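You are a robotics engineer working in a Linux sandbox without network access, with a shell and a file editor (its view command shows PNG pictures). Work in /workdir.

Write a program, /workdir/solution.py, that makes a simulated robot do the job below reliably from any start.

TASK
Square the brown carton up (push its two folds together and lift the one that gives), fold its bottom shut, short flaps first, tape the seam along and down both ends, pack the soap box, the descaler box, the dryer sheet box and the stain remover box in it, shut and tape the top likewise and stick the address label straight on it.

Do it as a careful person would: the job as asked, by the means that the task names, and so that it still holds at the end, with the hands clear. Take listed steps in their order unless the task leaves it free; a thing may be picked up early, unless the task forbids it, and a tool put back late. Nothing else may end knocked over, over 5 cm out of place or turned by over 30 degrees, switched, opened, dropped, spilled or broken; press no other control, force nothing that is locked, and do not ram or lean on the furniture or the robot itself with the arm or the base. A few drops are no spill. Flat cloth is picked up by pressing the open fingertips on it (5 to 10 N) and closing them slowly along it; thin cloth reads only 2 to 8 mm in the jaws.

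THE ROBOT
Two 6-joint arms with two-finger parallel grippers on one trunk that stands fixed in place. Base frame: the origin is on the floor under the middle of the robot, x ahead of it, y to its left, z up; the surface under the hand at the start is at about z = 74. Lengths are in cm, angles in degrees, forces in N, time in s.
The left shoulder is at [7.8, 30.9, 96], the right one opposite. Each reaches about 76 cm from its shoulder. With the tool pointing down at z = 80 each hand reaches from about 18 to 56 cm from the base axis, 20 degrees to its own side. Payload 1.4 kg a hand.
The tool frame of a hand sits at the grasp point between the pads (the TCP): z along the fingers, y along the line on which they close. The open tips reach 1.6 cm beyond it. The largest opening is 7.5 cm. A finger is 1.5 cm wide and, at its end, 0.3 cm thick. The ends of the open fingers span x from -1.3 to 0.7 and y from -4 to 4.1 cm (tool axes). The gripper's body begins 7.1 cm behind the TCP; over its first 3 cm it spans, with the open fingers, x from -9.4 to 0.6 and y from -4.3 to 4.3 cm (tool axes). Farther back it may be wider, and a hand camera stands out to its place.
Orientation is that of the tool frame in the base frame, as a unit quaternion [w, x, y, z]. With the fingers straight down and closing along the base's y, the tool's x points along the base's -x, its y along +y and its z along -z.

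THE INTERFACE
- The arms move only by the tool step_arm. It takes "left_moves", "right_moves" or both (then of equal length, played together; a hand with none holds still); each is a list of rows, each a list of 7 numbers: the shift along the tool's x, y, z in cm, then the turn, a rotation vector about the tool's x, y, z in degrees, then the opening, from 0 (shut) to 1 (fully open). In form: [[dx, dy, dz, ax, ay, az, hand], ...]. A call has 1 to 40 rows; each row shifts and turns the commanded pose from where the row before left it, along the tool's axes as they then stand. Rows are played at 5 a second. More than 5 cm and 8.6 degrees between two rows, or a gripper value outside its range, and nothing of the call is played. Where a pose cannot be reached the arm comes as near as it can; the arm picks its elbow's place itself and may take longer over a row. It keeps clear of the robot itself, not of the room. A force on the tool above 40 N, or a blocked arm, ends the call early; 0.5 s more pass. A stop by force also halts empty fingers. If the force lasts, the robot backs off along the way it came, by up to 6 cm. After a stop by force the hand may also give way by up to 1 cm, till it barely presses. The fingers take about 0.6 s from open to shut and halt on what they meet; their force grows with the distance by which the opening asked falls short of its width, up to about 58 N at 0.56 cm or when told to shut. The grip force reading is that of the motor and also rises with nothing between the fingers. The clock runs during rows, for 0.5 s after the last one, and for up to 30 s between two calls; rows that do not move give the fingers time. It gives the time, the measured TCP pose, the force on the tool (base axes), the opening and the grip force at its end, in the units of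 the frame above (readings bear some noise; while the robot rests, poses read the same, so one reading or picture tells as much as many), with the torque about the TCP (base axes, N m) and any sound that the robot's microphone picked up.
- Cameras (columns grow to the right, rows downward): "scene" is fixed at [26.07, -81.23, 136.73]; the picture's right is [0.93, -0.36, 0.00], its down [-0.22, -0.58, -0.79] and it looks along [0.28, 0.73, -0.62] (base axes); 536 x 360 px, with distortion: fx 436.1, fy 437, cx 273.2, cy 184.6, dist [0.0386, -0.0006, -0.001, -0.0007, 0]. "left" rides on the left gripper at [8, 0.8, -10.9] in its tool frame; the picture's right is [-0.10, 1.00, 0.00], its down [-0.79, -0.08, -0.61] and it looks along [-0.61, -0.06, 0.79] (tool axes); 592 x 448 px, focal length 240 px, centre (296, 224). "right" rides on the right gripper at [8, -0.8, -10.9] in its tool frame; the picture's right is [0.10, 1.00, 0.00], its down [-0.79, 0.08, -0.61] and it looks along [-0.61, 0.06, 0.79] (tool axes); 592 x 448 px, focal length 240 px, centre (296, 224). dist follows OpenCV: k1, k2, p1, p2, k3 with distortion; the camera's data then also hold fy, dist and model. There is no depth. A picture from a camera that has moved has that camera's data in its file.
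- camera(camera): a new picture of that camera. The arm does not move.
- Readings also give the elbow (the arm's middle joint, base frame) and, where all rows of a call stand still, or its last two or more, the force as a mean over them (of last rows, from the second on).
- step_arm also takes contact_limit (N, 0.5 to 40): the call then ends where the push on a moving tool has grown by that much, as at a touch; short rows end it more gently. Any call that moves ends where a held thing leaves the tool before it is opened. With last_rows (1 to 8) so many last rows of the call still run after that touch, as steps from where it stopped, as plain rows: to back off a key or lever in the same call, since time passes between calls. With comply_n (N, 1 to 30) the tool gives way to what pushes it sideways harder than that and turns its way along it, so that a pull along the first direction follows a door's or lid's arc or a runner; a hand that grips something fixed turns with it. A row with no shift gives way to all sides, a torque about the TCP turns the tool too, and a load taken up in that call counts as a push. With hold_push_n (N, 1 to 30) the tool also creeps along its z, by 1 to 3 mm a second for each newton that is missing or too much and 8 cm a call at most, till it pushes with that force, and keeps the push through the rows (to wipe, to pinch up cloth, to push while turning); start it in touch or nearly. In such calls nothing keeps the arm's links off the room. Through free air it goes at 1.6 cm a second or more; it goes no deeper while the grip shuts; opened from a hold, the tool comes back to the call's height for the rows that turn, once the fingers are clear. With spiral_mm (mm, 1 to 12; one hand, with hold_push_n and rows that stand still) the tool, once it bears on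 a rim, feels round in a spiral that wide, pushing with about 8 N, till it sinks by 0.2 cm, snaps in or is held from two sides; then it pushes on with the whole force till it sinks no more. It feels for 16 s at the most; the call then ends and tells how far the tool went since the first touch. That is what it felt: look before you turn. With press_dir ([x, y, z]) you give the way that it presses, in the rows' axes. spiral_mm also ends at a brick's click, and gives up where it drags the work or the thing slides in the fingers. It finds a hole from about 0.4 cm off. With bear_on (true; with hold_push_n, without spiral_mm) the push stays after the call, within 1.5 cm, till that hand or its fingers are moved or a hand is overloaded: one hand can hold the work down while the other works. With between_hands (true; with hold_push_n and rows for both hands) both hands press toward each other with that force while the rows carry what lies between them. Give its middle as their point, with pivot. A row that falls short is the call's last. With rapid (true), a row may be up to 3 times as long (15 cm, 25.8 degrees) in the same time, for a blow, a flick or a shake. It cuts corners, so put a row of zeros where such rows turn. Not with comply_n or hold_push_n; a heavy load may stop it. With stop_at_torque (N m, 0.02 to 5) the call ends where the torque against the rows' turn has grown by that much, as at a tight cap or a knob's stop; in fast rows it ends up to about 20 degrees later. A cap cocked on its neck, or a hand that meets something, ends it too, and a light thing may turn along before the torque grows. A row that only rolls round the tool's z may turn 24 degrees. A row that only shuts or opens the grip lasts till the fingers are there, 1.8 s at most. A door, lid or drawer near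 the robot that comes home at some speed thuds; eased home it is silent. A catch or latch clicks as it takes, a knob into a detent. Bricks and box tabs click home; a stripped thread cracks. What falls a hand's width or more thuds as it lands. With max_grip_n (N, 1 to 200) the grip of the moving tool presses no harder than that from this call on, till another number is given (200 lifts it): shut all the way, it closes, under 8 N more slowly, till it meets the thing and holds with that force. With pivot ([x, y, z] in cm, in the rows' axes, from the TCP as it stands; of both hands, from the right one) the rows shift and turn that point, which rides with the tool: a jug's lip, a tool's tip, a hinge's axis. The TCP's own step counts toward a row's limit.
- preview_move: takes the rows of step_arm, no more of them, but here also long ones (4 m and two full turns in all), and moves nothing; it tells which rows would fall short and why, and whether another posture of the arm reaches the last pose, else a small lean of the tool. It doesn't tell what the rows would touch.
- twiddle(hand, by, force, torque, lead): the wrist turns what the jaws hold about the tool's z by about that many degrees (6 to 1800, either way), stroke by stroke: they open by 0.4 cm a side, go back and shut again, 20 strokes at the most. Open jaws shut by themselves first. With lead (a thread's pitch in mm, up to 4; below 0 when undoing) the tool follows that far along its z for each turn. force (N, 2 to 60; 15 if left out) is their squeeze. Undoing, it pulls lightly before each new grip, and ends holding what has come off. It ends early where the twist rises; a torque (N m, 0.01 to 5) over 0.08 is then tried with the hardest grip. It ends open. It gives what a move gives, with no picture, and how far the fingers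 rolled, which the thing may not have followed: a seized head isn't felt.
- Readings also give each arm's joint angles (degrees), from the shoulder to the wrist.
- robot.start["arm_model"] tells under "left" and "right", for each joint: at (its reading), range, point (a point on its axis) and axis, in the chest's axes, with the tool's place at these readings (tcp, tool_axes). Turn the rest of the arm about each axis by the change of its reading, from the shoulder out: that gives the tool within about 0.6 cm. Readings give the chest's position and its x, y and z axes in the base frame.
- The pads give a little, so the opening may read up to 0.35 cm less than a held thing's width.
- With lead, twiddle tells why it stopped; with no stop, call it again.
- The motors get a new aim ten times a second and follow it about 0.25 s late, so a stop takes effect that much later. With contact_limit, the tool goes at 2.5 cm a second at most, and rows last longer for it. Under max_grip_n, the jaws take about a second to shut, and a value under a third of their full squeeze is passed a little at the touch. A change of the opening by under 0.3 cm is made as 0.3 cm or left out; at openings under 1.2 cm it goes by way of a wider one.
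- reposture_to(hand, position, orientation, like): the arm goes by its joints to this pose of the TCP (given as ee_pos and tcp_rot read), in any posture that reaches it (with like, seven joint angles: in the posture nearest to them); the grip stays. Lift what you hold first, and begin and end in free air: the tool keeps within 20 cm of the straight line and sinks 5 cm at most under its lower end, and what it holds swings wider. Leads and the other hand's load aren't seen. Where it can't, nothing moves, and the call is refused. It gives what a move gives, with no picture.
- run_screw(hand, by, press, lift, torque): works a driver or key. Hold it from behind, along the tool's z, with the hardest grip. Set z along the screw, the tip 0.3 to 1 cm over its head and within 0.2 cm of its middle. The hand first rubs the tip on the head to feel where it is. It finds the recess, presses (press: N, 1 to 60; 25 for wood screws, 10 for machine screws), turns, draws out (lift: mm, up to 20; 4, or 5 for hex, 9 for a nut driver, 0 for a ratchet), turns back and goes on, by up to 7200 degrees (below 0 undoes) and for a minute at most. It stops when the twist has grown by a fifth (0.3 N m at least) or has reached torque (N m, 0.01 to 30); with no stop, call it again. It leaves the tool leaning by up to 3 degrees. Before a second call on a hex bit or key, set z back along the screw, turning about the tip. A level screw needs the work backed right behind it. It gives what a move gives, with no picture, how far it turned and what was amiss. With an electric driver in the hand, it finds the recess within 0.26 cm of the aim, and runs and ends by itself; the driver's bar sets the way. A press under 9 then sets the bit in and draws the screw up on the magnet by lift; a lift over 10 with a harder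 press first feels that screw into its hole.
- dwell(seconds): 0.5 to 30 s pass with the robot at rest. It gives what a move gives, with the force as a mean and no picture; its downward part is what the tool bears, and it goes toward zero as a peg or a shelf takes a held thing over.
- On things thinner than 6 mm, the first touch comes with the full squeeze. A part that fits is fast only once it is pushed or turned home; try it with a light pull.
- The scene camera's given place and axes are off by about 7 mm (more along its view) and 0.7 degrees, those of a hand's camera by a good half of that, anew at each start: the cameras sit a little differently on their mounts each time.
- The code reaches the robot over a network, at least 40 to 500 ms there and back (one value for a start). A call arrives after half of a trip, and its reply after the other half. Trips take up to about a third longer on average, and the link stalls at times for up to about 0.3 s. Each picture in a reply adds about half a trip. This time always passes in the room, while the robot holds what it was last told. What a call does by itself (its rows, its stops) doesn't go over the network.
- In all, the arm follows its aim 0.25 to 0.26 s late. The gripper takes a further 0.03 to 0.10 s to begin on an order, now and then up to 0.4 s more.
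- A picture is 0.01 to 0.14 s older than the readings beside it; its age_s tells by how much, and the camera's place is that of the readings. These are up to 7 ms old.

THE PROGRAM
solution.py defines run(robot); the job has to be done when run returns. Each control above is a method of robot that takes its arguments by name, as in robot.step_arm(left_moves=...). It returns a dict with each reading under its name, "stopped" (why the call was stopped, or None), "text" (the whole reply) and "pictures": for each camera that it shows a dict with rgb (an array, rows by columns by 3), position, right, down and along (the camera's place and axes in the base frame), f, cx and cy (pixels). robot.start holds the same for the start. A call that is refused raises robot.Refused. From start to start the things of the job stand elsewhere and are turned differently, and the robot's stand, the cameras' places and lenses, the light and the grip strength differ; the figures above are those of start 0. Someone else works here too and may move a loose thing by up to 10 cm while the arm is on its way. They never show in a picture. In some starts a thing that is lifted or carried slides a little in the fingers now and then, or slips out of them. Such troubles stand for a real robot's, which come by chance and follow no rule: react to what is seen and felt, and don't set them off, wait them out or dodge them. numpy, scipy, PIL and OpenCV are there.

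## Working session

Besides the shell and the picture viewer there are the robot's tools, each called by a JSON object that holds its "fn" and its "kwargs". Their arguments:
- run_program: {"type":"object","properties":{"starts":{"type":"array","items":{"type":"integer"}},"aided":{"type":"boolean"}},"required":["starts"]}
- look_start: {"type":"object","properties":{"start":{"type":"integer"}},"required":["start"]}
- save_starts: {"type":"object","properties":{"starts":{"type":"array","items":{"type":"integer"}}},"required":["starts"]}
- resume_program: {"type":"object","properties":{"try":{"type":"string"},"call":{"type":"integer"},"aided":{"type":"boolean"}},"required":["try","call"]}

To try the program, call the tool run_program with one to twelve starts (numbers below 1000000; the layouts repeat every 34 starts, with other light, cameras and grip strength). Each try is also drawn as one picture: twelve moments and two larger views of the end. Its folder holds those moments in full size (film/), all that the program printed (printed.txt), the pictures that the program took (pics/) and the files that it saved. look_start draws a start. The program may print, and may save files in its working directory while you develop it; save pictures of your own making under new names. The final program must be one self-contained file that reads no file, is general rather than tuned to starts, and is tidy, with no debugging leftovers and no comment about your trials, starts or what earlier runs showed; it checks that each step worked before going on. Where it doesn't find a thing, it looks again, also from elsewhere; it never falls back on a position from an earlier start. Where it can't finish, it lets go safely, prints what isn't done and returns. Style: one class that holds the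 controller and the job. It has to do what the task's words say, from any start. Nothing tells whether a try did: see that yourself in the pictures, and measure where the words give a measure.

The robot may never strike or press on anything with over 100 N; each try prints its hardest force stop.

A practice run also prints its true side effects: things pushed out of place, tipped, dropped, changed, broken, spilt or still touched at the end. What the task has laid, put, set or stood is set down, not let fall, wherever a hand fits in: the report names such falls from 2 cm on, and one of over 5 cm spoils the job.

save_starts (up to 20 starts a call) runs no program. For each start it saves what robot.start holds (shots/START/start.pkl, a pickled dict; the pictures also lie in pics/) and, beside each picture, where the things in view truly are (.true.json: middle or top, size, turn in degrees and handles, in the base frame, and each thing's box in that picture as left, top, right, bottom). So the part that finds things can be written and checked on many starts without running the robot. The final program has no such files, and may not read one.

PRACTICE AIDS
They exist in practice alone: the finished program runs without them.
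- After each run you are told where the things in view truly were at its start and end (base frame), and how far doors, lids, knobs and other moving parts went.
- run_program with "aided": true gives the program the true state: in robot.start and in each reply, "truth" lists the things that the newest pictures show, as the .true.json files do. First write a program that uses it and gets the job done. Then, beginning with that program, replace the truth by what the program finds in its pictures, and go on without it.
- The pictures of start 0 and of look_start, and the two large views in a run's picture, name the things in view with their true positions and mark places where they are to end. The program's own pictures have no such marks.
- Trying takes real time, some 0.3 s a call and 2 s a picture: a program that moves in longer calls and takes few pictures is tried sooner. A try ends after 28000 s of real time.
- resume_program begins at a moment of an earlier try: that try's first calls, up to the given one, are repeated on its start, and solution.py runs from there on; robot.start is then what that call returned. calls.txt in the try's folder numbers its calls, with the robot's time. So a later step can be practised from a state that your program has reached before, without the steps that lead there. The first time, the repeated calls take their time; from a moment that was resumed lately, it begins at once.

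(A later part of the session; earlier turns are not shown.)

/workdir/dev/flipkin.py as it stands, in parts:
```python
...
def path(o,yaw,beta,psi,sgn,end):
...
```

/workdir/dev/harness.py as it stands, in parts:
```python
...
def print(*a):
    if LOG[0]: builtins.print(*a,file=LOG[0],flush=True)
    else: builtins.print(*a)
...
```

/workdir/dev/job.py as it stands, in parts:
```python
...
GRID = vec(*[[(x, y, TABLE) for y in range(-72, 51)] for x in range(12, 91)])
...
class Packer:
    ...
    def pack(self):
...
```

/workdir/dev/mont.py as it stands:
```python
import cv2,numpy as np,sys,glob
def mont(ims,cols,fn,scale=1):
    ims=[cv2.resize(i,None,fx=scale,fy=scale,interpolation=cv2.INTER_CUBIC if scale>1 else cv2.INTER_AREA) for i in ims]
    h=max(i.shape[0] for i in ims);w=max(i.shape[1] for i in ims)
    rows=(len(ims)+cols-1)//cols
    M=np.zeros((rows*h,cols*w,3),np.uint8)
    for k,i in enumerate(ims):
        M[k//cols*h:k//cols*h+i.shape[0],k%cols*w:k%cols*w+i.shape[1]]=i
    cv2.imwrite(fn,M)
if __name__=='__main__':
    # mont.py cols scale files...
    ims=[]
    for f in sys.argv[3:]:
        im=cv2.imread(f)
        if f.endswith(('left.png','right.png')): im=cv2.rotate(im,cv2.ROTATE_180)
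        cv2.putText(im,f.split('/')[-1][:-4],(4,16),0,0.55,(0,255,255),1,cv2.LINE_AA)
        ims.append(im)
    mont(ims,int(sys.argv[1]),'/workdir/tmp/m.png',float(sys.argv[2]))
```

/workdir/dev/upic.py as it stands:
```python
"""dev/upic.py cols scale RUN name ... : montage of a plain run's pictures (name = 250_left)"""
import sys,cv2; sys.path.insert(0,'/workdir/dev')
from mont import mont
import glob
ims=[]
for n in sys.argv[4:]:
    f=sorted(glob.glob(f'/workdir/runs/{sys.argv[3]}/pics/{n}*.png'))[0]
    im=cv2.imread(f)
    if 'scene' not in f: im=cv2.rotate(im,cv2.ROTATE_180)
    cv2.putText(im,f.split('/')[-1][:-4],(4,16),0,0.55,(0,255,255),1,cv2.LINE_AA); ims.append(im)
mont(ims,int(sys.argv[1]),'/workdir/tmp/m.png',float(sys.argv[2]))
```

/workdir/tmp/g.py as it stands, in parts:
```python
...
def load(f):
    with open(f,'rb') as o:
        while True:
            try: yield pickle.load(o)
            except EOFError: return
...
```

View /workdir/tmp/m1.png

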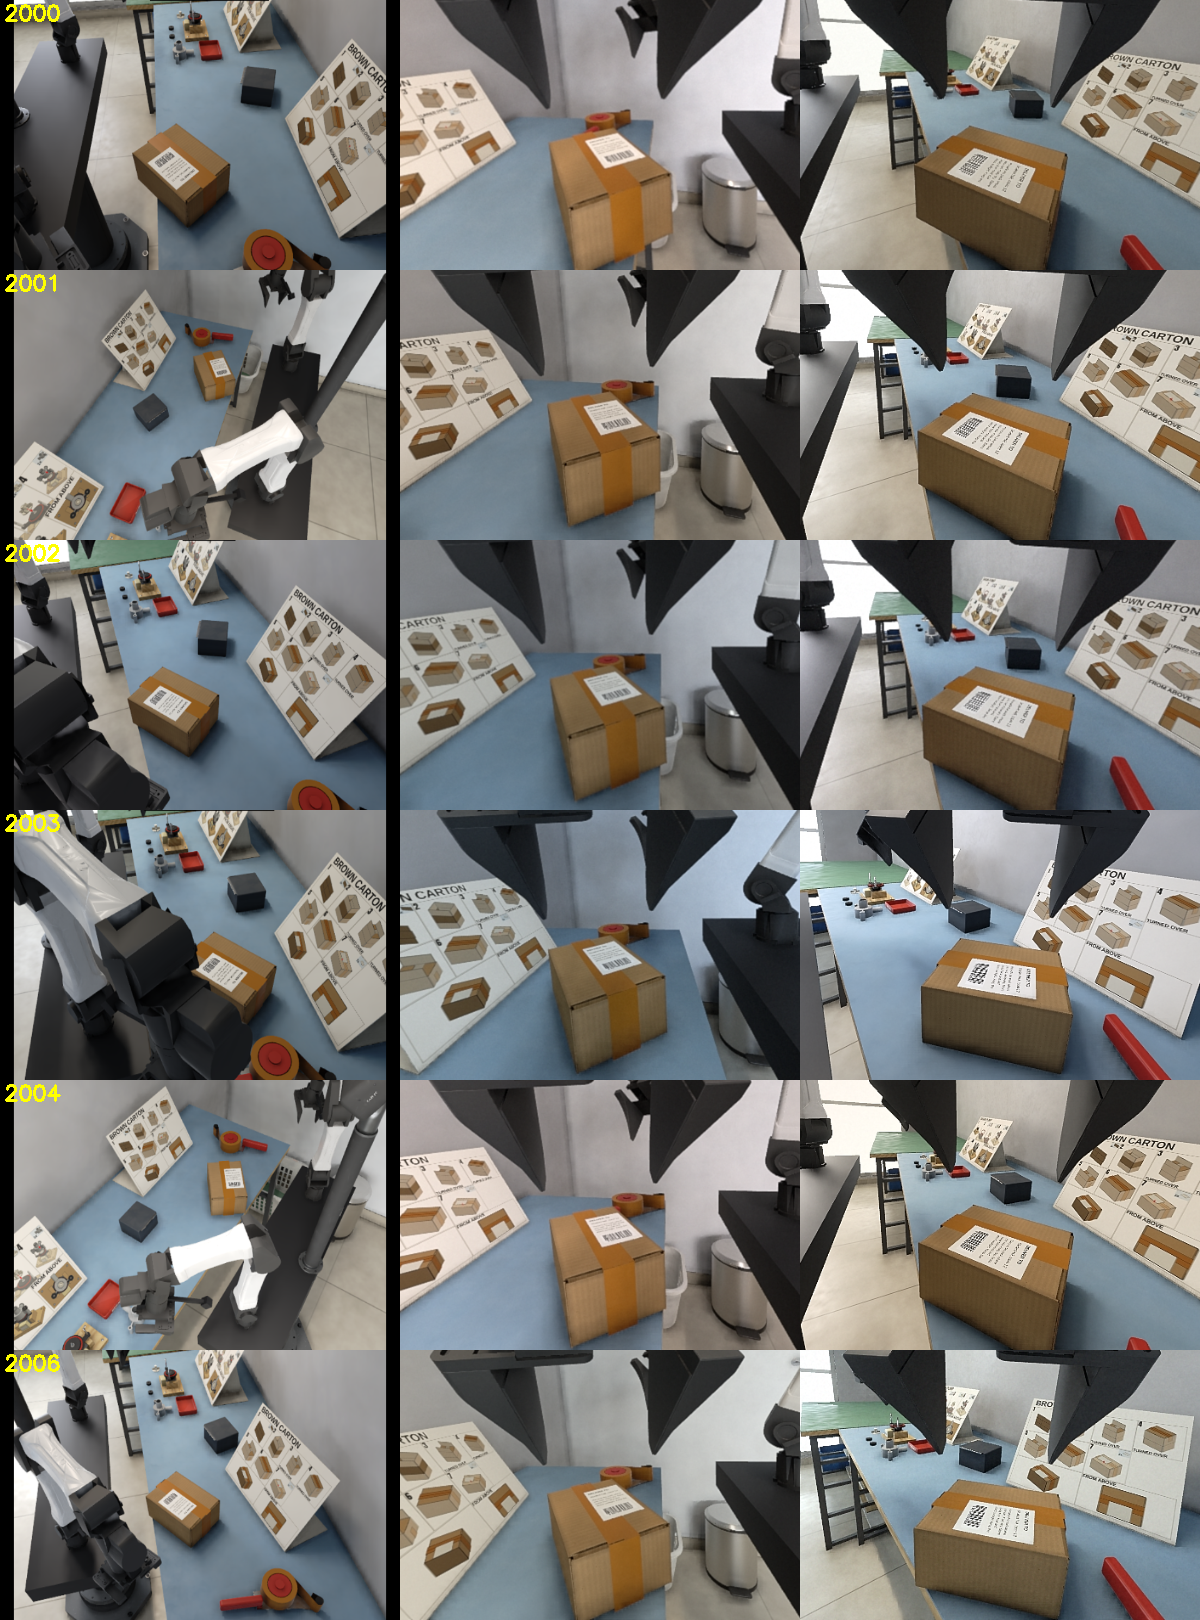

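View /workdir/tmp/m.png

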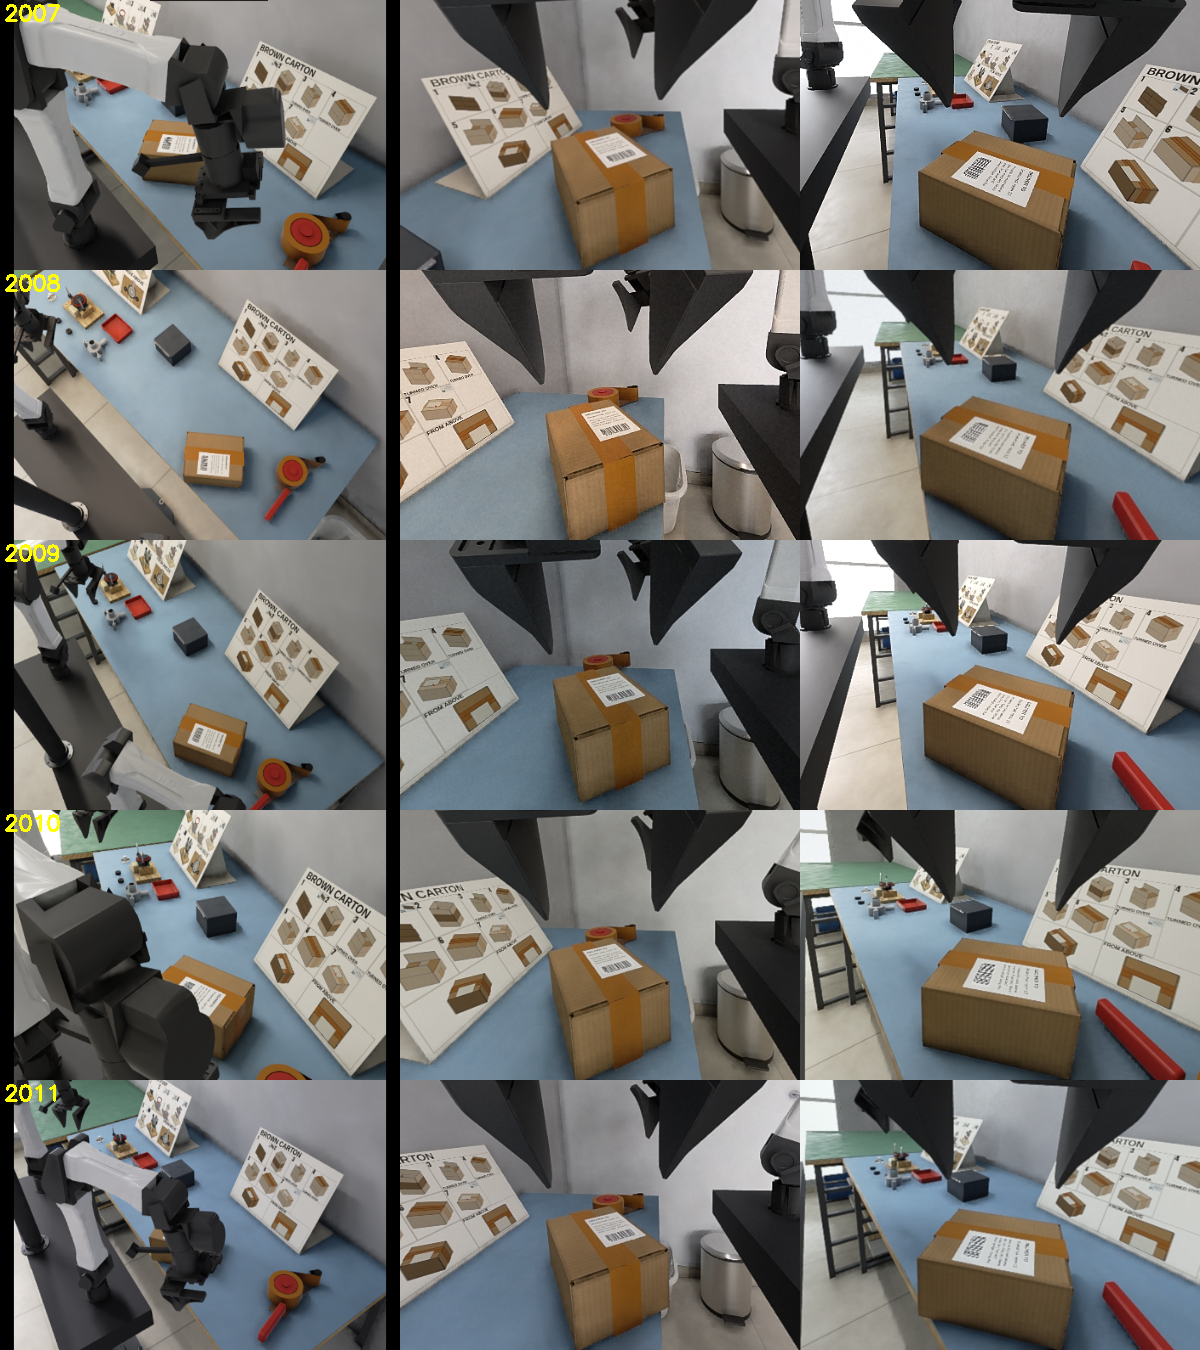

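```bash
cd /workdir; cat dev/mockf.py; cat src/b_vision.py; cat dev/stub.sh
```

```text
import sys,importlib.util,time,os; sys.path.insert(0,'/workdir/dev'); os.chdir('/workdir/tmp')
from harness import Mock
sp=importlib.util.spec_from_file_location('sol','/workdir/tmp/sol_full.py'); m=importlib.util.module_from_spec(sp); sp.loader.exec_module(m)
for a in sys.argv[1:]:
    t=time.time(); r=Mock(int(a)); print('START',a); m.run(r); print('calls',r.p.robot.n,'rows',r.rows,'cpu %.0f'%(time.time()-t))


# Colours as (hue, its spread, least saturation) of the logarithms of red and of blue over green.
COLOURS = {'carton': (-55, 19, 0.25), 'tape': (-58, 16, 0.75), 'gun': (-8, 17, 0.5), 'table': (145, 30, 0.12),
           'soap box': (-84, 11, 0.35), 'descaler box': (143, 25, 0.42),
           'dryer sheet box': (30, 20, 0.22), 'stain remover box': (-152, 25, 0.25)}
COMPANIONS = {'label': 'feeder', 'gun': 'tape'}  # the colour that goes with a thing's own
DISC = cv2.getStructuringElement(cv2.MORPH_ELLIPSE, (5, 5))
TABLE_TINT = vec(-0.16, 0.11)
CLEAR = 0.7  # share of its outline from which a fit is good enough to learn from
CORNERS = vec(*[(x, y, z) for x in (-1, 1) for y in (-1, 1) for z in (-1, 1)])
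RING = np.column_stack([cos(np.arange(0, 360, 24)), sin(np.arange(0, 360, 24)), np.zeros(15)])
FINGER = vec((0.6, 0, 1.6), (-1, 0, 1.6), (-1, 0.3, 1.6), (0.6, 0, -7.1), (0.6, 3, -5.8), (0.6, 3, -7.1), (-9, 0, -6.3))
PALM = vec(-4.4, 0, -10) + CORNERS * vec(5, 4.6, 3.3)


def ramp(value, middle, width):
    return np.clip((value - middle) / width + 0.5, 0, 1)


def project(view, points, nudge=None):
    """Pixels of points; the nudge is how far the camera is turned about its pivot and shifted."""
    nudge = view.nudge if nudge is None else nudge
    local = ((points - view.pivot - nudge[3:]) @ spin(nudge[:3]) + view.pivot - view.position) @ view.axes
    xy = local[..., :2] / np.maximum(local[..., 2:], 0.5)
    return xy * (1 + view.bulge * np.minimum((xy**2).sum(-1, keepdims=True), 1)) * view.focal + view.middle


def sample(image, pixels):
    """The image's values at these pixels, zero outside of it."""
    flat = np.clip(pixels, -9, 2000).reshape(-1, 1, 2).astype(np.float32)
    parts = [cv2.remap(image, flat[i:i + 30000], None, cv2.INTER_LINEAR) for i in range(0, len(flat), 30000)]
    return np.concatenate(parts or [np.zeros(0)]).reshape(pixels.shape[:-1])


def cover(view, solids):
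    """Mask of what these convex solids hide."""
    mask = np.zeros(view.light.shape, np.float32)
    for solid in solids:
        hull = cv2.convexHull(project(view, solid).astype(np.float32))
        cv2.fillConvexPoly(mask, np.round(hull * 8).astype(np.int32), 1, shift=3)
    return mask


def share(view, colour):
    """How much each pixel has of this colour."""
    if colour == 'label':
        return ramp(view.light - view.level, 0.1, 0.3) * (1 - ramp(view.saturation, 0.15, 0.06))
    if colour == 'feeder':
        return 1 - ramp(view.light - view.level, -0.6, 0.3)
    hue, spread, least = COLOURS[colour]
    return ramp(view.saturation, least, 0.35 * least) * (1 - ramp(np.abs(wrap(view.hue - hue)), spread, 8))


def in_sight(view, colour):
    """Where in the picture neither the robot nor the carton hides things of this colour."""
    return view.open if colour == 'carton' else view.open * view.past_carton


def evidence(view, colour):
    """Picture that is 1 on things of this colour, -1 on others and 0 where it cannot be told."""
    if colour not in view.evidence:
        own, coloured = share(view, colour), ramp(view.saturation, 0.27, 0.1)
        other = np.maximum(coloured, share(view, 'table'))
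        if colour not in BOXES:
            other = np.maximum(other, ramp(view.light, 4.4, 0.2))
        if colour == 'table':
            own = own * (1 - share(view, 'descaler box')) * (1 - share(view, 'feeder'))
        telling = (own - other * (1 - own)) * ramp(view.light, 2.6, 0.3) if colour in COLOURS else 2 * own - 1
        if colour in BOXES:  # they have white bands and lettering
            telling = (telling + 0.7 * (1 - other) * (1 - own) * ramp(view.light - view.level, -1, 0.3)).astype(np.float32)
            telling = cv2.morphologyEx(cv2.morphologyEx(telling, cv2.MORPH_CLOSE, DISC), cv2.MORPH_OPEN, DISC)
        view.evidence[colour] = (telling * in_sight(view, colour)).astype(np.float32)
    return view.evidence[colour]


def outline(view, solids, spacing=5):
    """Points on the silhouette of convex solids, as weights of their corners, and its outward normals."""
    corners = np.vstack(solids)
    pixels, ahead = project(view, corners), (corners - view.position) @ view.axes[:, 2] > 2
    weights, normals, first = [np.zeros((0, len(corners)))], [np.zeros((0, 2))], 0
    for solid in solids:
        hull = first + cv2.convexHull(pixels[first:first + len(solid)].astype(np.float32), returnPoints=False)[:, 0]
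        first += len(solid)
        for a, b in zip(hull, np.roll(hull, -1)):
            edge = pixels[b] - pixels[a]
            if ahead[a] and ahead[b] and norm(edge) > 2:
                count = int(np.clip(norm(edge) / spacing, 1, 30))
                t = (np.arange(count) + 0.5) / count
                weights.append(np.zeros((count, len(corners))))
                weights[-1][:, a], weights[-1][:, b] = 1 - t, t
                normals.append(np.tile(vec(edge[1], -edge[0]) / norm(edge), (count, 1)))
    weights, normals = np.vstack(weights), np.vstack(normals)
    outside = sample(cover(view, solids), project(view, weights @ corners) + 2.5 * normals) < 0.5
    return weights[outside], normals[outside]


def match_edges(view, colour, solids, reach):
    """For points of the silhouette that are in sight: weights, normals, where the edge was found and how plain it is."""
    weights, normals = outline(view, solids)
    pixels, steps = project(view, weights @ np.vstack(solids)), np.arange(-reach - 3, reach + 3.1, 0.5)
    profiles = sample(evidence(view, colour), pixels[:, None] + normals[:, None] * steps[:, None])
    windows, taper = np.lib.stride_tricks.sliding_window_view(profiles, 13, axis=1), vec(1, 2, 3, 3, 3, 2) / 14
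    inside, outside = windows[..., :6] @ taper, -windows[..., :6:-1] @ taper
    plain = np.minimum(inside, outside)
    best = (inside + outside + plain - 0.2 * np.abs(steps[6:-6]) / reach).argmax(1)
    seen = np.abs(profiles[:, 2 * reach - 1:2 * reach + 14]).mean(1) > 0.45
    plain = plain[np.arange(len(best)), best]
    keep = seen | (plain > 0.3)
    return weights[keep], normals[keep], (pixels + normals * steps[6 + best, None])[keep], plain[keep]


def search(view, colour, shapes, shifts):
    """How much of the picture each of the shapes, moved by each of the shifts, explains."""
    picture, scores, longest = cv2.blur(evidence(view, colour), (3, 3)), np.zeros((len(shapes), len(shifts))), 1
    for score, solids in zip(scores, shapes):
        weights, normals = outline(view, solids, 8)
        if len(weights) >= 6:
            points, longest = weights @ np.vstack(solids), max(longest, len(weights))
            pixels = project(view, points + shifts[:, None])
            margin = np.clip(0.9 * view.focal[0] / norm(points.mean(0) - view.position), 2.5, 7) * normals
            inside, outside = sample(picture, pixels - margin), sample(picture, pixels + margin)
            score += (inside - 0.7 * outside * np.maximum(inside, 0.3)).sum(1) / 1.7
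    return scores / longest


def filling(views, colour, solids):
    """The share of the solids' silhouettes that has this colour."""
    masks = [cover(view, solids) * in_sight(view, colour) for view in views]
    return sum((mask * share(view, colour)).sum() for mask, view in zip(masks, views)) / max(1, sum(mask.sum() for mask in masks))


def locate(views, errors, colour, shape, guesses, leeway, radius):
    """Fit a shape to its outline in several pictures, each of whose cameras may be a little off.

    shape(values) gives convex solids; the first two values are its place, which is sought within the
    radius round each guess. The result has the values, the cameras' nudges and the share of the outline found.
    """
    links, play = np.vstack([view.links for view in views]), np.concatenate([view.play for view in views])
    nudges, spread = links @ errors.mean, links @ errors.spread @ links.T + np.diag(play**2)
    steps = np.linspace(-radius, radius, 2 * min(radius, 8) + 1)
    shifts = vec(*[(x, y, 0) for x in steps for y in steps])
    near, best = [], None
    for view, nudge, variance in zip(views, nudges.reshape(-1, 6), np.diag(spread).reshape(-1, 6)):
        view.nudge = nudge
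        sway = np.radians(np.sqrt(variance[:3].max())) * norm(vec(*guesses[0][:2], TABLE) - view.pivot)
        near.append(norm(shifts[:, None] - shifts) < min(1 + 3 * sway, 7))
    shapes = [shape(guess) for guess in guesses]
    for guess, scores in zip(guesses, np.stack([search(view, colour, shapes, shifts) for view in views], 1) - 0.004 * norm(shifts)):
        total = sum(np.where(close, np.maximum(score, 0), 0).max(1) + 0.2 * score for score, close in zip(scores, near))
        if best is None or total.max() > best[0]:
            best = (total.max(), guess, total.argmax(), scores)
    _, start, index, scores = best
    own = [np.where(close[index], score, -9).argmax() if score[close[index]].max() > 0.15 else index for score, close in zip(scores, near)]
    count, fitted = len(start), [SimpleNamespace(**vars(view)) for view in views]
    state = prior = np.r_[start[:2] + shifts[index, :2], start[2:], nudges]
    firmness = block_diag(np.diag(1 / vec(*leeway)**2), np.linalg.inv(spread))
    for turn, reach in enumerate((7, 7, 5, 3, 3, 2)):
        solids = shape(state[:count])
        matches = [match_edges(view, colour, [solid + (shifts[i] - shifts[index]) * (turn == 0) for solid in solids], reach)
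                   for view, i in zip(fitted, own)]

        def misfit(values, corners=np.vstack(solids)):
            return np.concatenate([((project(view, weights @ corners, nudge) - found) * normals).sum(1) for view, nudge,
                                   (weights, normals, found, _) in zip(views, values[count:].reshape(-1, 6), matches)])

        trust = np.concatenate([ramp(plain, 0.35, 0.3) / (1 + len(plain) / 25) for *_, plain in matches])
        misses, probes = misfit(state), state + 0.01 * np.eye(len(state))
        slopes = (np.column_stack([misfit(probe, np.vstack(shape(probe[:count]))) for probe in probes[:count]]
                                  + [misfit(probe) for probe in probes[count:]]) - misses[:, None]) / 0.01
        step = 0 * state
        for scale in ((30, 8, 3) if turn == 0 else (reach, reach / 2, reach / 2)):
            weighted = slopes.T * trust / (1 + ((misses + slopes @ step) / scale)**2)
            normal = weighted @ slopes + firmness
            step = np.linalg.solve(normal, firmness @ (prior - state) - weighted @ misses)
        state = state + step
        for view, nudge in zip(fitted, state[count:].reshape(-1, 6)):
            view.nudge = nudge
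    plain, covariance = np.concatenate([plain for *_, plain in matches]), np.linalg.inv(normal)
    found = ((plain > 0.25) & (np.abs(misses + slopes @ step) < 1.8)).sum() / (len(plain) + 5)
    if colour in BOXES:  # the white on another box can give much the same outline
        found *= min(1, filling(fitted, colour, shape(state[:count])) / 0.15)
    return SimpleNamespace(values=state[:count], doubt=np.sqrt(np.diag(covariance))[:count], views=fitted, found=found,
                           lesson=(links, play, state[count:], covariance[count:, count:]))


def block(centre, axes, half):
    return centre + (CORNERS * half) @ axes.T


def lying(size, height=TABLE):
    """Shape of a block on the table, from its place and heading."""
    return lambda values: [block(vec(*values[:2], height + size[2] / 2), rot(Z, values[2]), size / 2)]


def label_shape(values):
    return lying(LABEL, TABLE + LABEL_HEIGHT)(values)


def gun_shape(values):
    """The tape gun's red parts, its handle and the hub of its roll, from the roll's place and the heading."""
    roll, axes = vec(*values[:2], TABLE + GUN_HEIGHT), rot(Z, values[2])
    return [block(roll + axes @ (HANDLE[0] - ROLL), axes, HANDLE[1]), roll + HUB[0] * Z + HUB[1] * RING]
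#!/bin/bash
# dev/stub.sh [RUN_startK stage[2] [last_stage_index] [extra python]] : writes the dev solution.py, prints the call to resume from
cd /workdir
if [ -z "$1" ] || [ "$1" = "-" ]; then LOAD=None; FROM=0; else
LOAD="'/workdir/runs/$1/$2.pkl'"; grep "CKPT $2 " runs/$1/log.txt
FROM=$(python3 -c "
A=['survey','clear_space','square_up','bring_to_work_spot','stand_up','fold_flaps','turn_for_taping','fold_near_flap','shut_far_flap','tape','turn_over','pack','fold_flaps2','turn_for_taping2','fold_near_flap2','shut_far_flap2','tape2','label_carton','nothing','return_gun']
print(A.index('${5:-$2}'))"); fi
cat > solution.py <<Q
import sys; sys.path.insert(0,'/workdir/dev')
from harness import *
def run(robot):
    p=Dev(robot,load=$LOAD)
    ${4:-pass}
    stages(p,ALL,$FROM,${3:-99})
Q
```

```bash
cd /workdir; cat dev/harness.py; cat runs/106_start2005/pics/004_left.json; ls runs/106_start2005/pics/*.png | tail -22; tail -45 runs/106_start2005/calls.txt | tr '\n' ';'
```

```text
"""Development harness: logging, checkpoints, truth in place of vision, mock robot."""
import sys,os,pickle,glob,time,traceback,inspect
sys.path.insert(0,'/workdir/dev')
import job
from job import *
from scipy.optimize import least_squares
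np.set_printoptions(precision=1,suppress=True,linewidth=220)
SKIP=('robot','reading','T','random')
import builtins
LOG=[None]
def print(*a):
    if LOG[0]: builtins.print(*a,file=LOG[0],flush=True)
    else: builtins.print(*a)
def carton_truth(T,lastn=None):
    M={'':(0,-7.6,0),'back wall':(0,7.6,0),'left wall':(10.65,0,0),'right wall':(-10.65,0,0)}
    for e,k in(('bottom',-1),('top',1)):
        M.update({f'front {e} flap':(0,-7.5,5.05*k),f'back {e} flap':(0,7.5,5.05*k),f'left {e} flap':(10.6,0,4.7*k),f'right {e} flap':(-10.6,0,4.7*k)})
    ns=[t['n'] for n,t in T.items() if n.startswith('brown carton') and 'inside' not in n]
    ok=[k for k in ns if ns.count(k)>=4]
    if not ok: return None
    nn=max(ok); a,b=[],[]
    for k,m in M.items():
        t=T.get(('brown carton '+k).strip())
        if t and t['n']>=nn: a.append(m); b.append(t['pivot'] if 'flap' in k else t['centre'])
    a,b=np.array(a),np.array(b); sh0=0
    for k,f in(('left wall',1),('right wall',1),('back wall',-1)):
        t=T.get('brown carton '+k)
        if t and t['n']>=nn: sh0=np.radians(t['now']-90)*f
    def model(sh): q=a.copy(); q[:,0]+=a[:,1]*np.sin(sh); q[:,1]*=np.cos(sh); return q
    q=model(sh0); R0=Rotation.align_vectors(b-b.mean(0),q-q.mean(0))[0]
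    res=lambda x:np.r_[(x[3:6]+Rotation.from_rotvec(x[:3]).apply(model(x[6]))-b).ravel(),(x[6]-sh0)*(30 if sh0 else .05)]
    x=least_squares(res,np.r_[R0.as_rotvec(),b.mean(0),sh0]).x; R=Rotation.from_rotvec(x[:3]).as_matrix()
    fl={''.join(w[0] if w!='bottom' else 'B' for w in n.split()[2:-1]):t['now'] for n,t in sorted(T.items()) if t['n']>=nn and n.endswith('flap')}
    return x[3:6],R,-np.degrees(x[6]),fl,nn
def flat_truth(T):
    """centre and heading of u (to the left) of the flat carton"""
    M={'':(0,7.5),'back wall':(0,-7.5),'left wall':(0,10.5),'right wall':(0,-10.5)}
    for e,k in(('bottom',-1),('top',1)):
        M.update({f'front {e} flap':(8.9*k,7.5),f'back {e} flap':(8.9*k,-7.5),f'left {e} flap':(8.5*k,10.5),f'right {e} flap':(8.5*k,-10.5)})
    a,b=[],[]
    for k,m in M.items():
        t=T.get(('brown carton '+k).strip())
        if t: a.append(complex(*m)); b.append(complex(*t['centre'][:2]))
    a,b=np.array(a),np.array(b); r=((b-b.mean())*np.conj(a-a.mean())).sum(); r/=abs(r); c=b.mean()-r*a.mean()
    return vec(c.real,c.imag,TABLE+0.5),np.degrees(np.angle(r))+90
def thing_truth(T,name):
    if name=='carton': c,y=flat_truth(T); return vec(*c[:2],y)
    t=T.get({'gun':'red tape gun','label':'address label'}.get(name,name))
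    if t is None: return np.full(3,np.nan)
    return vec(*(t['handles'][0]+rot(Z,t['yaw'])@ROLL if name=='gun' else t['centre'])[:2],t['yaw']+90*(name=='label'))
def belief(p,name):
    if name=='carton': return vec(*p.centre[:2],heading(p.axes[:,0]))
    if name=='gun': return p.gun.copy()
    if name=='label': c,y=p.label; return vec(*c[:2],y)
    c,R,_=p.obstacles[name]; return vec(*c[:2],heading(R[:,0]))
def thing_error(p,T,name):
    e=belief(p,name)-thing_truth(T,name); e[2]=wrap(e[2],180); return e
def survey_report(p,T):
    return ' '.join(f'{n[:4]}{thing_error(p,T,n)}' for n in('carton','gun','label',*BOXES))+f" edge {p.table_edge:.0f} back {p.obstacles['back'][0][0]-20:.0f} left {p.obstacles['left'][0][1]-20:.0f}"
class Proxy:
    def __init__(s,robot,n=0):
        s.r=robot; s.n=n; s.start=robot.start; s.T={}; s.Refused=robot.Refused; s.note(robot.start); s.mock=type(robot).__name__=='Mock'; s.t0=time.time()
    def note(s,r):
        for t in r.get('truth',[]): s.T[t['name']]=dict(t,n=s.n)
    def carton(s):
        c=carton_truth(s.T)
        if c is None or c[4]!=s.n: return ''
        p,R,sk,fl,_=c
        return f' C{p} y{heading(R[:,0]):.0f} uz{np.degrees(np.arcsin(R[2,0])):.0f} w{heading((np.cross(R[:,0],Z)@R[:,2],R[2,2])):.0f} sk{sk:.0f} '+' '.join(f'{k}{v:.0f}' for k,v in fl.items() if abs(v)>2.5 and not 88.5<v<91.5)
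    def where(s):
        return '/'.join(f'{f.function}:{f.lineno}' for f in inspect.stack(0)[2:] if f.filename.endswith('job.py') and f.function not in('play','move','run','<lambda>','work','follow'))[:60]
    def camera(s,camera):
        r=s.r.camera(camera=camera); s.n+=1; s.note(r)
        if not s.mock:
            with open('shots.pkl','ab') as o: pickle.dump(dict(n=s.n,camera=camera,where=s.where(),T=s.T,state=s.p.state(),reading={k:v for k,v in s.p.reading.items() if k not in('pictures','truth')},pic=r['pictures'][camera]),o)
        return r
    def reposture_to(s,**kw):
        r=s.r.reposture_to(**kw); s.n+=1; s.note(r); print(f"#{s.n} reposture {kw['hand']} moved {norm(vec(*r[kw['hand']+'_ee_pos'])-kw['position']):.1f} dt {r['t']-s.p.reading['t']:.1f}",r['stopped'] or '')
        return r
    def step_arm(s,**kw):
        p=s.p; warn=''; aim=dict(p.command)
        for h in OTHER:
            P,R,g=aim[h]
            for row in kw.get(h+'_moves',[]): P,R,g=P+R@row[:3],R@spin(row[3:6]),row[6]
            aim[h]=(P,R,g)
        old_aim=p.command; p.command=aim
        try: return s.step2(kw)
        finally: p.command=old_aim
    def step2(s,kw):
        p=s.p; warn=''
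        for h in OTHER:
            if h+'_moves' in kw:
                m=inverse(h,*p.command[h][:2])
                if m[1]<3: warn+=f' !!{h} margin {m[1]:.0f} {m[0]}'
                if s.mock:
                    c=p.clearance(h,m[0],p.command[h][2],ignore=list(p.obstacles)+['table'])
                    if c<0:
                        a,ra=p.balls(h,m[0],p.command[h][2]); b,rb=p.balls(OTHER[h],p.joints(OTHER[h]),p.command[OTHER[h]][2])
                        D=norm(a[:,None]-b[None])-ra[:,None]-rb; i,j=np.unravel_index(D.argmin(),D.shape)
                        warn+=f' !!{h} arms {D.min():.1f} ball {i}/{len(a)} {a[i]} vs {j}/{len(b)} trunk {min((box_distance(a,t)-ra).min() for t in TRUNK):.1f}'
        r=s.r.step_arm(**kw); s.n+=1; s.note(r); old=p.reading; p.reading=r
        o=f'#{s.n} {s.where()}'
        for h in OTHER:
            if h+'_moves' in kw: o+=f' {h[0].upper()}{p.tip(h)} e{norm(p.read_pose(h)[0]-p.command[h][0]):.1f} F{norm(p.force(h)):.0f} g{p.gap(h):.2f}'
        extra={k:v for k,v in r.items() if not k.startswith(('left_','right_','chest')) and k not in('t','text','truth','pictures','arm_model','stops so far') and 'joints allow' not in k and v}
        for l in r['text'].split('\n'):
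            if 'leant' in l: warn+=' !!'+l
        if 'label' in o and not s.mock:
            t=s.T['address label']; warn+=f" LAB{'?' if t['n']<s.n else ''}{vec(*t['centre'])} y{t['yaw']:.0f} t{t['tilt']} z{t['foot_top_z']} {t['size']}"
        if not s.mock:
            print(o+s.carton()+warn,str(extra)[:200] if extra else '')
            with open('log.pkl','ab') as f: pickle.dump((s.n,dict(p.command),p.errors.mean,{k:v for k,v in r.items() if k!='pictures'}),f)
        elif warn:
            key=s.where().split(':')[0]
            if key!=getattr(s,'lastkey',''): print(o+warn)
            s.lastkey=key
        return r
PUSH=job.pushing
class Mock:
    mock=True
    class Refused(Exception): pass
    def __init__(s,n):
        from viz import truth
        s.start=pickle.load(open(f'/workdir/shots/{n%34}/start.pkl','rb')); s.start['truth']=list(truth(n).values()); s.rows=0; s.layout=n%34; s.pushes=[]
        def spy(hand,p,axes,*a,**k):
            P,R=PUSH(hand,p,axes,*a,**k); pt=k.get('point',a[2] if len(a)>2 else TIP); s.pushes=s.pushes[-40:]+[(hand,P-R@pt,R,p-axes@pt,axes)]; return P,R
        job.pushing=spy
    def step_arm(s,**k):
        r={a:b for a,b in s.start.items() if a not in('truth','pictures')}; r['stopped']=None; r['text']=''; r['heard']='rip'
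        for h in OTHER:
            p,R,g=s.p.command[h]
            for hh,P1,R1,P0,R0 in s.pushes[::-1]:
                if hh==h and np.abs(R1-R).max()<1e-6 and norm(P1-p)<4: p,R=P0+p-P1,R0; break
            q=Rotation.from_matrix(R).as_quat(); r[h+'_ee_pos']=list(p); r[h+'_tcp_rot']=[q[3],*q[:3]]
            for row in k.get(h+'_moves',[]):
                assert norm(row[:3])<=5 and norm(row[3:6])<=8.6,row
        s.rows+=max(len(k.get(h+'_moves',[])) for h in OTHER)
        return r
    def camera(s,camera): return {'pictures':s.start['pictures']}
class Dev(Packer):
    """truth in place of vision"""
    def __init__(s,robot,load=None):
        px=Proxy(robot); px.p=s
        if px.mock: robot.p=s
        else:
            LOG[0]=open('log.txt','w')
            if not load: pickle.dump({k:v for k,v in robot.start.items()},open('start.pkl','wb'))
        Packer.__init__(s,px)
        if load:
            d=pickle.load(open(load,'rb')); px.n=d.pop('n'); T=d.pop('T'); px.T={**T,**{k:dict(v,n=px.n) for k,v in px.T.items()}} if not px.mock else T
            r=d.pop('reading'); s.__dict__.update(d); s.on_table=np.float32(s.on_table); s.misses=Counter(s.misses)
            if px.mock or 'left_ee_pos' not in s.reading: s.reading=r
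    def state(s): return {k:v for k,v in s.__dict__.items() if k not in SKIP}
    def save(s,name):
        if s.robot.mock: return
        pickle.dump(dict(s.state(),n=s.robot.n,T=s.robot.T,reading={k:v for k,v in s.reading.items() if k!='pictures'}),open(f'{name}.pkl','wb')); print('CKPT',name,'call',s.robot.n)
    def shoot(s,*cams):
        for c in cams: s.robot.camera(camera=c)
    def true_carton(s):
        p,R,sk,fl,n=carton_truth(s.robot.T)
        if n<s.robot.n-3: print('   stale truth',n)
        for flip in (np.diag([1,1,1]),np.diag([1,-1,-1]),np.diag([-1,-1,1]),np.diag([-1,1,-1])):
            if np.trace(s.axes.T@R@flip)>2: break
        R=R@flip
        return p,heading(R[:,0]),sk*(-flip[0,0]*flip[1,1])
    def trust(s,fit,least):
        s.q=fit.found if fit else 0; return Packer.trust(s,fit,least)
    def fit_carton(s,*a,**k):
        f=Packer.fit_carton(s,*a,**k); s.q=f.found; s.flaps_seen=f.values[4:]
        if f.found<0.6: print('   low carton fit q%.2f'%f.found,f.values)
        return f
    def report_carton(s,before):
        p,yaw,sk=s.true_carton(); print('   saw carton: moved',s.centre-before,'err',s.centre-p,'yaw %.1f skew %.1f'%(wrap(heading(s.axes[:,0])-yaw),s.skew-sk),'flaps',s.flaps_seen,'q%.2f'%s.q)
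    def see_carton(s,hands=(LEFT,RIGHT),skews=(0,),flaps=None,views=None):
        if s.robot.mock:
            for h in hands*(views is None): s.go_and_look(h)
            return []
        b=s.centre; v=Packer.see_carton(s,hands,skews,flaps,views); s.report_carton(b); return v
    def see_how_it_lies(s):
        if s.robot.mock: return s.see_carton()
        b=s.centre; Packer.see_how_it_lies(s); s.report_carton(b)
    def tape_found(s,*a): return vec((1,1,1),(0,0,0)) if s.robot.mock else Packer.tape_found(s,*a)
    def see_seam(s):
        if s.robot.mock: s.set_carton(upper=SHUT); return True
        b=s.centre; r=Packer.see_seam(s); s.report_carton(b); return r
    def glance(s,*c):
        if s.robot.mock: return True
        b=s.centre; r=Packer.glance(s,*c)
        if s.skew>70: print('   saw folds',r,thing_error(s,s.robot.T,'carton'),'q%.2f'%s.q,'offsets',s.errors.mean[:12])
        else: s.report_carton(b)
        return r
    def checked(s,name,f,*a):
        if s.robot.mock: return
        b=belief(s,name); f(s,*a); print('   saw',name,'moved',belief(s,name)-b,'err',thing_error(s,s.robot.T,name),'q%.2f'%s.q)
    def see_inside(s,name): return [0.5,0,0,0] if s.robot.mock else Packer.see_inside(s,name)
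    def see_label(s): s.checked('label',Packer.see_label)
    def see_gun(s): s.checked('gun',Packer.see_gun)
    def see_box(s,hand,name): s.checked(name,Packer.see_box,hand,name)
    def look(s,*c):
        return [] if s.robot.mock else Packer.look(s,*c)
    def feel_table(s,h):
        if not s.robot.mock: Packer.feel_table(s,h)
    def survey(s):
        T=s.robot.T
        if not s.robot.mock:
            Packer.survey(s); print('  ',survey_report(s,s.robot.T)); print('   spot',vec(*s.spot),'gun',s.gun,'flat',s.centre,'%.0f'%heading(s.axes[:,0]),'offsets',s.errors.mean[:12]); return
        s.look_round(); c,yaw=flat_truth(T); s.set_carton(c,rot(Z,yaw)@rot(X,-90),FLAT_SKEW,OPEN,OPEN)
        w=pickle.load(open('/workdir/dev/world.pkl','rb'))[s.robot.r.layout]; s.table_edge=5*round(w['edge']/5); g=w['gun']
        if s.robot.r.layout in (23,33): s.table_edge=20
        hy=T['pump housing']['centre'][1] if 'pump housing' in T else {2:56,3:56,16:56,23:36,24:56,25:41,29:46,30:41}[s.robot.r.layout]
        if g[1]>0 or g[2]>35: g=vec(s.table_edge+16,hy-101,10)
        s.set_gun(*(vec(g[0],g[1],0)+rot(Z,g[2])@ROLL)[:2],g[2])
        s.obstacles['back']=(vec(s.table_edge+64,0,TABLE),np.eye(3),vec(20,100,27)); s.obstacles['left']=(vec(s.table_edge+30,min(50,hy-6)+20,TABLE),np.eye(3),vec(30,20,7))
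        s.on_table=np.float32((GRID[...,0]>s.table_edge)&(GRID[...,1]>s.gun[1]-16)); s.gun_home=s.gun; s.choose_spot(); print('   edge',s.table_edge,'spot',vec(*s.spot),'gun',s.gun,'flat',s.centre,'%.0f'%heading(s.axes[:,0]))
        for n in BOXES: s.set_box(n,T[n]['centre'],T[n]['yaw'])
        s.set_label(*thing_truth(T,'label'))
    def gap(s,h):
        if not s.robot.mock: return Packer.gap(s,h)
        f=inspect.stack(0)[1].function
        return 2.2 if 'gun' in f else BOXES[inspect.stack(0)[1].frame.f_locals['name']][1] if 'box' in f else 0.3
    def rate(s,hand,options,poses,*a,**k):
        c,o=Packer.rate(s,hand,options,poses,*a,**k); s.chosen_cost=c; fs=[f.function for f in inspect.stack(0)[1:4]]
        if not {'grasp_cost','cost','square_up'}&set(fs[:2]) and (s.verbose or c>4): print('   chose',*fs[:2],hand,'cost %.1f'%c,'base',[round(float(c),2) for c,x in options if x is o])
        return c,o
    def see_label_on_lid(s): return s.robot.mock or Packer.see_label_on_lid(s)
    def slide_flat_carton(s):
        b=belief(s,'carton')
        if s.robot.mock:
            goal=[]; tk=s.take_carton_pose
            s.find_flat_carton=lambda v: tk(*inspect.stack(0)[1].frame.f_locals['goal'],FLAT_SKEW)
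        r=Packer.slide_flat_carton(s); print('   slid',r,b,'->',belief(s,'carton'),'cost now %.1f'%s.plan_squaring()[0],'' if s.robot.mock else thing_truth(s.robot.T,'carton')); return r
    def pinches(s,h): return s.robot.mock or Packer.pinches(s,h)
    verbose=False
    def far_flap_angle(s): return Packer.far_flap_angle(s)
    def trace(s,t):
        if not s.robot.mock or 'TROUBLE' in t or 'gun way' in t: print('      ',t)
    def move_box(s,hand,name,places):
        a=s.obstacles[name][0]; r=Packer.move_box(s,hand,name,places); (s.robot.mock and s.chosen_cost<2) or print('   moved',name[:4],hand[0],a[:2],'->',s.obstacles[name][0][:2],len(places),'c%.1f'%s.chosen_cost); return r
def stages(p,names,a=0,b=99):
    for i,n in list(enumerate(names))[a:b]:
        p.save(n+'2'*(n in names[:i]))
        if not p.robot.mock: print('==',n)
        try: getattr(p,n)()
        except RuntimeError as e:
            print('FAILED',n,e); p.robot.mock or builtins.print('FAILED',n,e); return False
    p.save('end'); return True
ALL=['survey','clear_space','square_up','bring_to_work_spot','stand_up','fold_flaps','turn_for_taping','fold_near_flap','shut_far_flap','tape','turn_over','pack','fold_flaps','turn_for_taping','fold_near_flap','shut_far_flap','tape','label_carton','nothing','return_gun']
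def _see_roller(s):
    if s.robot.mock: return 0
    d=Packer.see_roller(s); T=s.robot.T; MID=vec(9.4,1.7)
    try:
        c,R,*_=carton_truth(T); G=rot(Z,heading(R[:,0]) if sin(heading(R[:,0]))>0 else heading(-R[:,0])); t=T['red tape gun']
        h,m=(G.T@(vec(*x)-c) for x in (t['handles'][0],t['centre']))
        print('   roller true v %.1f seen v %.1f'%(m[1]+(m-h)[1]*1.4,(s.tip(RIGHT,s.roller)-s.centre)@s.axes[:,1]+d))
    except Exception as e: print('   no truth',e)
    return d
Dev.see_roller=_see_roller
Dev.nothing=lambda s:None
{"position": [17.09, 5.43, 110.97], "right": [0.2113, 0.9768, 0.0361], "down": [0.4649, -0.1329, 0.8753], "along": [0.8598, -0.1681, -0.4822], "f": 240.0, "cx": 296.0, "cy": 224.0, "age_s": 0.035}runs/106_start2005/pics/589_scene.png
runs/106_start2005/pics/592_left.png
runs/106_start2005/pics/593_right.png
runs/106_start2005/pics/594_scene.png
runs/106_start2005/pics/598_left.png
runs/106_start2005/pics/599_right.png
runs/106_start2005/pics/600_scene.png
runs/106_start2005/pics/603_left.png
runs/106_start2005/pics/604_right.png
runs/106_start2005/pics/605_scene.png
runs/106_start2005/pics/608_left.png
runs/106_start2005/pics/609_right.png
runs/106_start2005/pics/610_scene.png
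runs/106_start2005/pics/613_left.png
runs/106_start2005/pics/614_right.png
runs/106_start2005/pics/615_scene.png
runs/106_start2005/pics/618_left.png
runs/106_start2005/pics/619_right.png
runs/106_start2005/pics/620_scene.png
runs/106_start2005/pics/623_left.png
runs/106_start2005/pics/624_right.png
runs/106_start2005/pics/625_scene.png
546 894.3 s step_arm;547 894.4 s camera;548 894.5 s camera;549 894.7 s camera;550 899.8 s step_arm;551 902.2 s step_arm;552 902.2 s camera;553 902.4 s camera;554 902.6 s camera;555 904.4 s step_arm;556 906.5 s step_arm;557 906.5 s camera;558 906.7 s camera;559 906.9 s camera;560 910.4 s step_arm;561 912.1 s step_arm;562 913.6 s step_arm;563 913.7 s camera;564 913.9 s camera;565 914.0 s camera;566 915.9 s step_arm;567 917.9 s step_arm;568 918.0 s camera;569 918.1 s camera;570 918.3 s camera;571 921.8 s step_arm;572 923.2 s step_arm;573 923.3 s camera;574 923.5 s camera;575 923.6 s camera;576 925.5 s step_arm;577 927.6 s step_arm;578 927.7 s camera;579 927.8 s camera;580 928.0 s camera;581 933.0 s step_arm;582 935.4 s step_arm;583 935.5 s camera;584 935.6 s camera;585 935.8 s camera;586 937.7 s step_arm;587 939.7 s step_arm;588 939.8 s camera;589 939.9 s camera;590 940.1 s camera;
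```

```bash
cd /workdir; python dev/upic.py 3 0.7 106_start2005 598 599 600 603 604 605 608 609 610; python - <<'E'
import pickle,sys,numpy as np
sys.path.insert(0,'dev'); import job
d=pickle.load(open('runs/107_start2005/pack.pkl','rb'))
m=np.array(d['on_table']); xs=job.GRID[:,0,0]; ys=job.GRID[0,:,1]
print('edge',d['table_edge'],[(int(y),int(xs[m[:,j].argmax()])) for j,y in enumerate(ys) if j%10==0])
import glob
for f in sorted(glob.glob('runs/*/pack.pkl'))[-25:]:
    d=pickle.load(open(f,'rb')); m=np.array(d['on_table'])
    print(f.split('/')[1],'edge',d['table_edge'],[int(xs[m[:,j].argmax()]) for j,y in enumerate(ys) if j%10==0])
E
```

```text
edge 20.0 [(-72, 69), (-62, 30), (-52, 28), (-42, 26), (-32, 24), (-22, 23), (-12, 21), (-2, 21), (8, 21), (18, 27), (28, 32), (38, 38), (48, 48)]
092_start342 edge 31.0 [12, 31, 30, 29, 29, 29, 29, 29, 29, 29, 30, 30, 30]
092_start345 edge 30.0 [67, 30, 30, 30, 30, 30, 30, 30, 30, 30, 30, 30, 32]
092_start351 edge 30.0 [77, 30, 30, 30, 29, 29, 29, 29, 29, 29, 29, 29, 45]
092_start353 edge 29.0 [12, 31, 31, 30, 30, 30, 30, 30, 30, 30, 31, 31, 31]
092_start364 edge 23.0 [12, 36, 29, 28, 26, 26, 26, 28, 31, 33, 35, 38, 43]
092_start366 edge 25.0 [31, 29, 27, 25, 25, 25, 25, 26, 26, 29, 34, 38, 53]
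092_start367 edge 31.0 [30, 30, 29, 29, 29, 29, 29, 29, 29, 29, 30, 30, 30]
092_start368 edge 35.0 [12, 34, 34, 34, 34, 34, 34, 35, 35, 35, 35, 37, 58]
102_start408 edge 30.0 [32, 31, 30, 30, 29, 29, 29, 30, 30, 31, 31, 32, 45]
102_start412 edge 25.0 [48, 31, 30, 29, 28, 27, 26, 26, 26, 27, 32, 38, 50]
102_start415 edge 19.0 [12, 31, 30, 30, 29, 29, 29, 28, 28, 30, 34, 38, 50]
102_start417 edge 34.0 [37, 36, 35, 34, 34, 34, 34, 35, 35, 35, 35, 36, 36]
102_start420 edge 35.0 [35, 34, 34, 33, 33, 33, 34, 34, 35, 35, 35, 36, 36]
102_start424 edge 26.0 [12, 35, 29, 27, 26, 26, 26, 26, 26, 26, 26, 26, 26]
102_start428 edge 24.0 [26, 26, 26, 26, 26, 26, 26, 27, 30, 33, 35, 43, 52]
102_start438 edge 30.0 [33, 32, 31, 30, 30, 29, 29, 29, 30, 30, 30, 31, 31]
102_start439 edge 21.0 [12, 30, 26, 22, 22, 22, 22, 23, 23, 23, 23, 24, 24]
102_start440 edge 31.0 [12, 31, 30, 30, 30, 30, 30, 30, 30, 30, 32, 37, 60]
102_start441 edge 20.0 [66, 25, 20, 20, 20, 20, 20, 20, 20, 20, 20, 20, 36]
103_start441 edge 20.0 [66, 25, 20, 20, 20, 20, 20, 20, 20, 20, 20, 20, 36]
104_start441 edge 20.0 [66, 25, 20, 20, 20, 20, 20, 20, 20, 20, 20, 20, 36]
105_start441 edge 20.0 [66, 25, 20, 20, 20, 20, 20, 20, 20, 20, 20, 20, 36]
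107_start2005 edge 20.0 [69, 30, 28, 26, 24, 23, 21, 21, 21, 27, 32, 38, 48]
107_start2006 edge 30.0 [32, 30, 30, 30, 29, 29, 29, 29, 29, 30, 31, 32, 34]
107_start2009 edge 25.0 [12, 44, 29, 27, 25, 25, 25, 25, 25, 26, 26, 26, 26]
```

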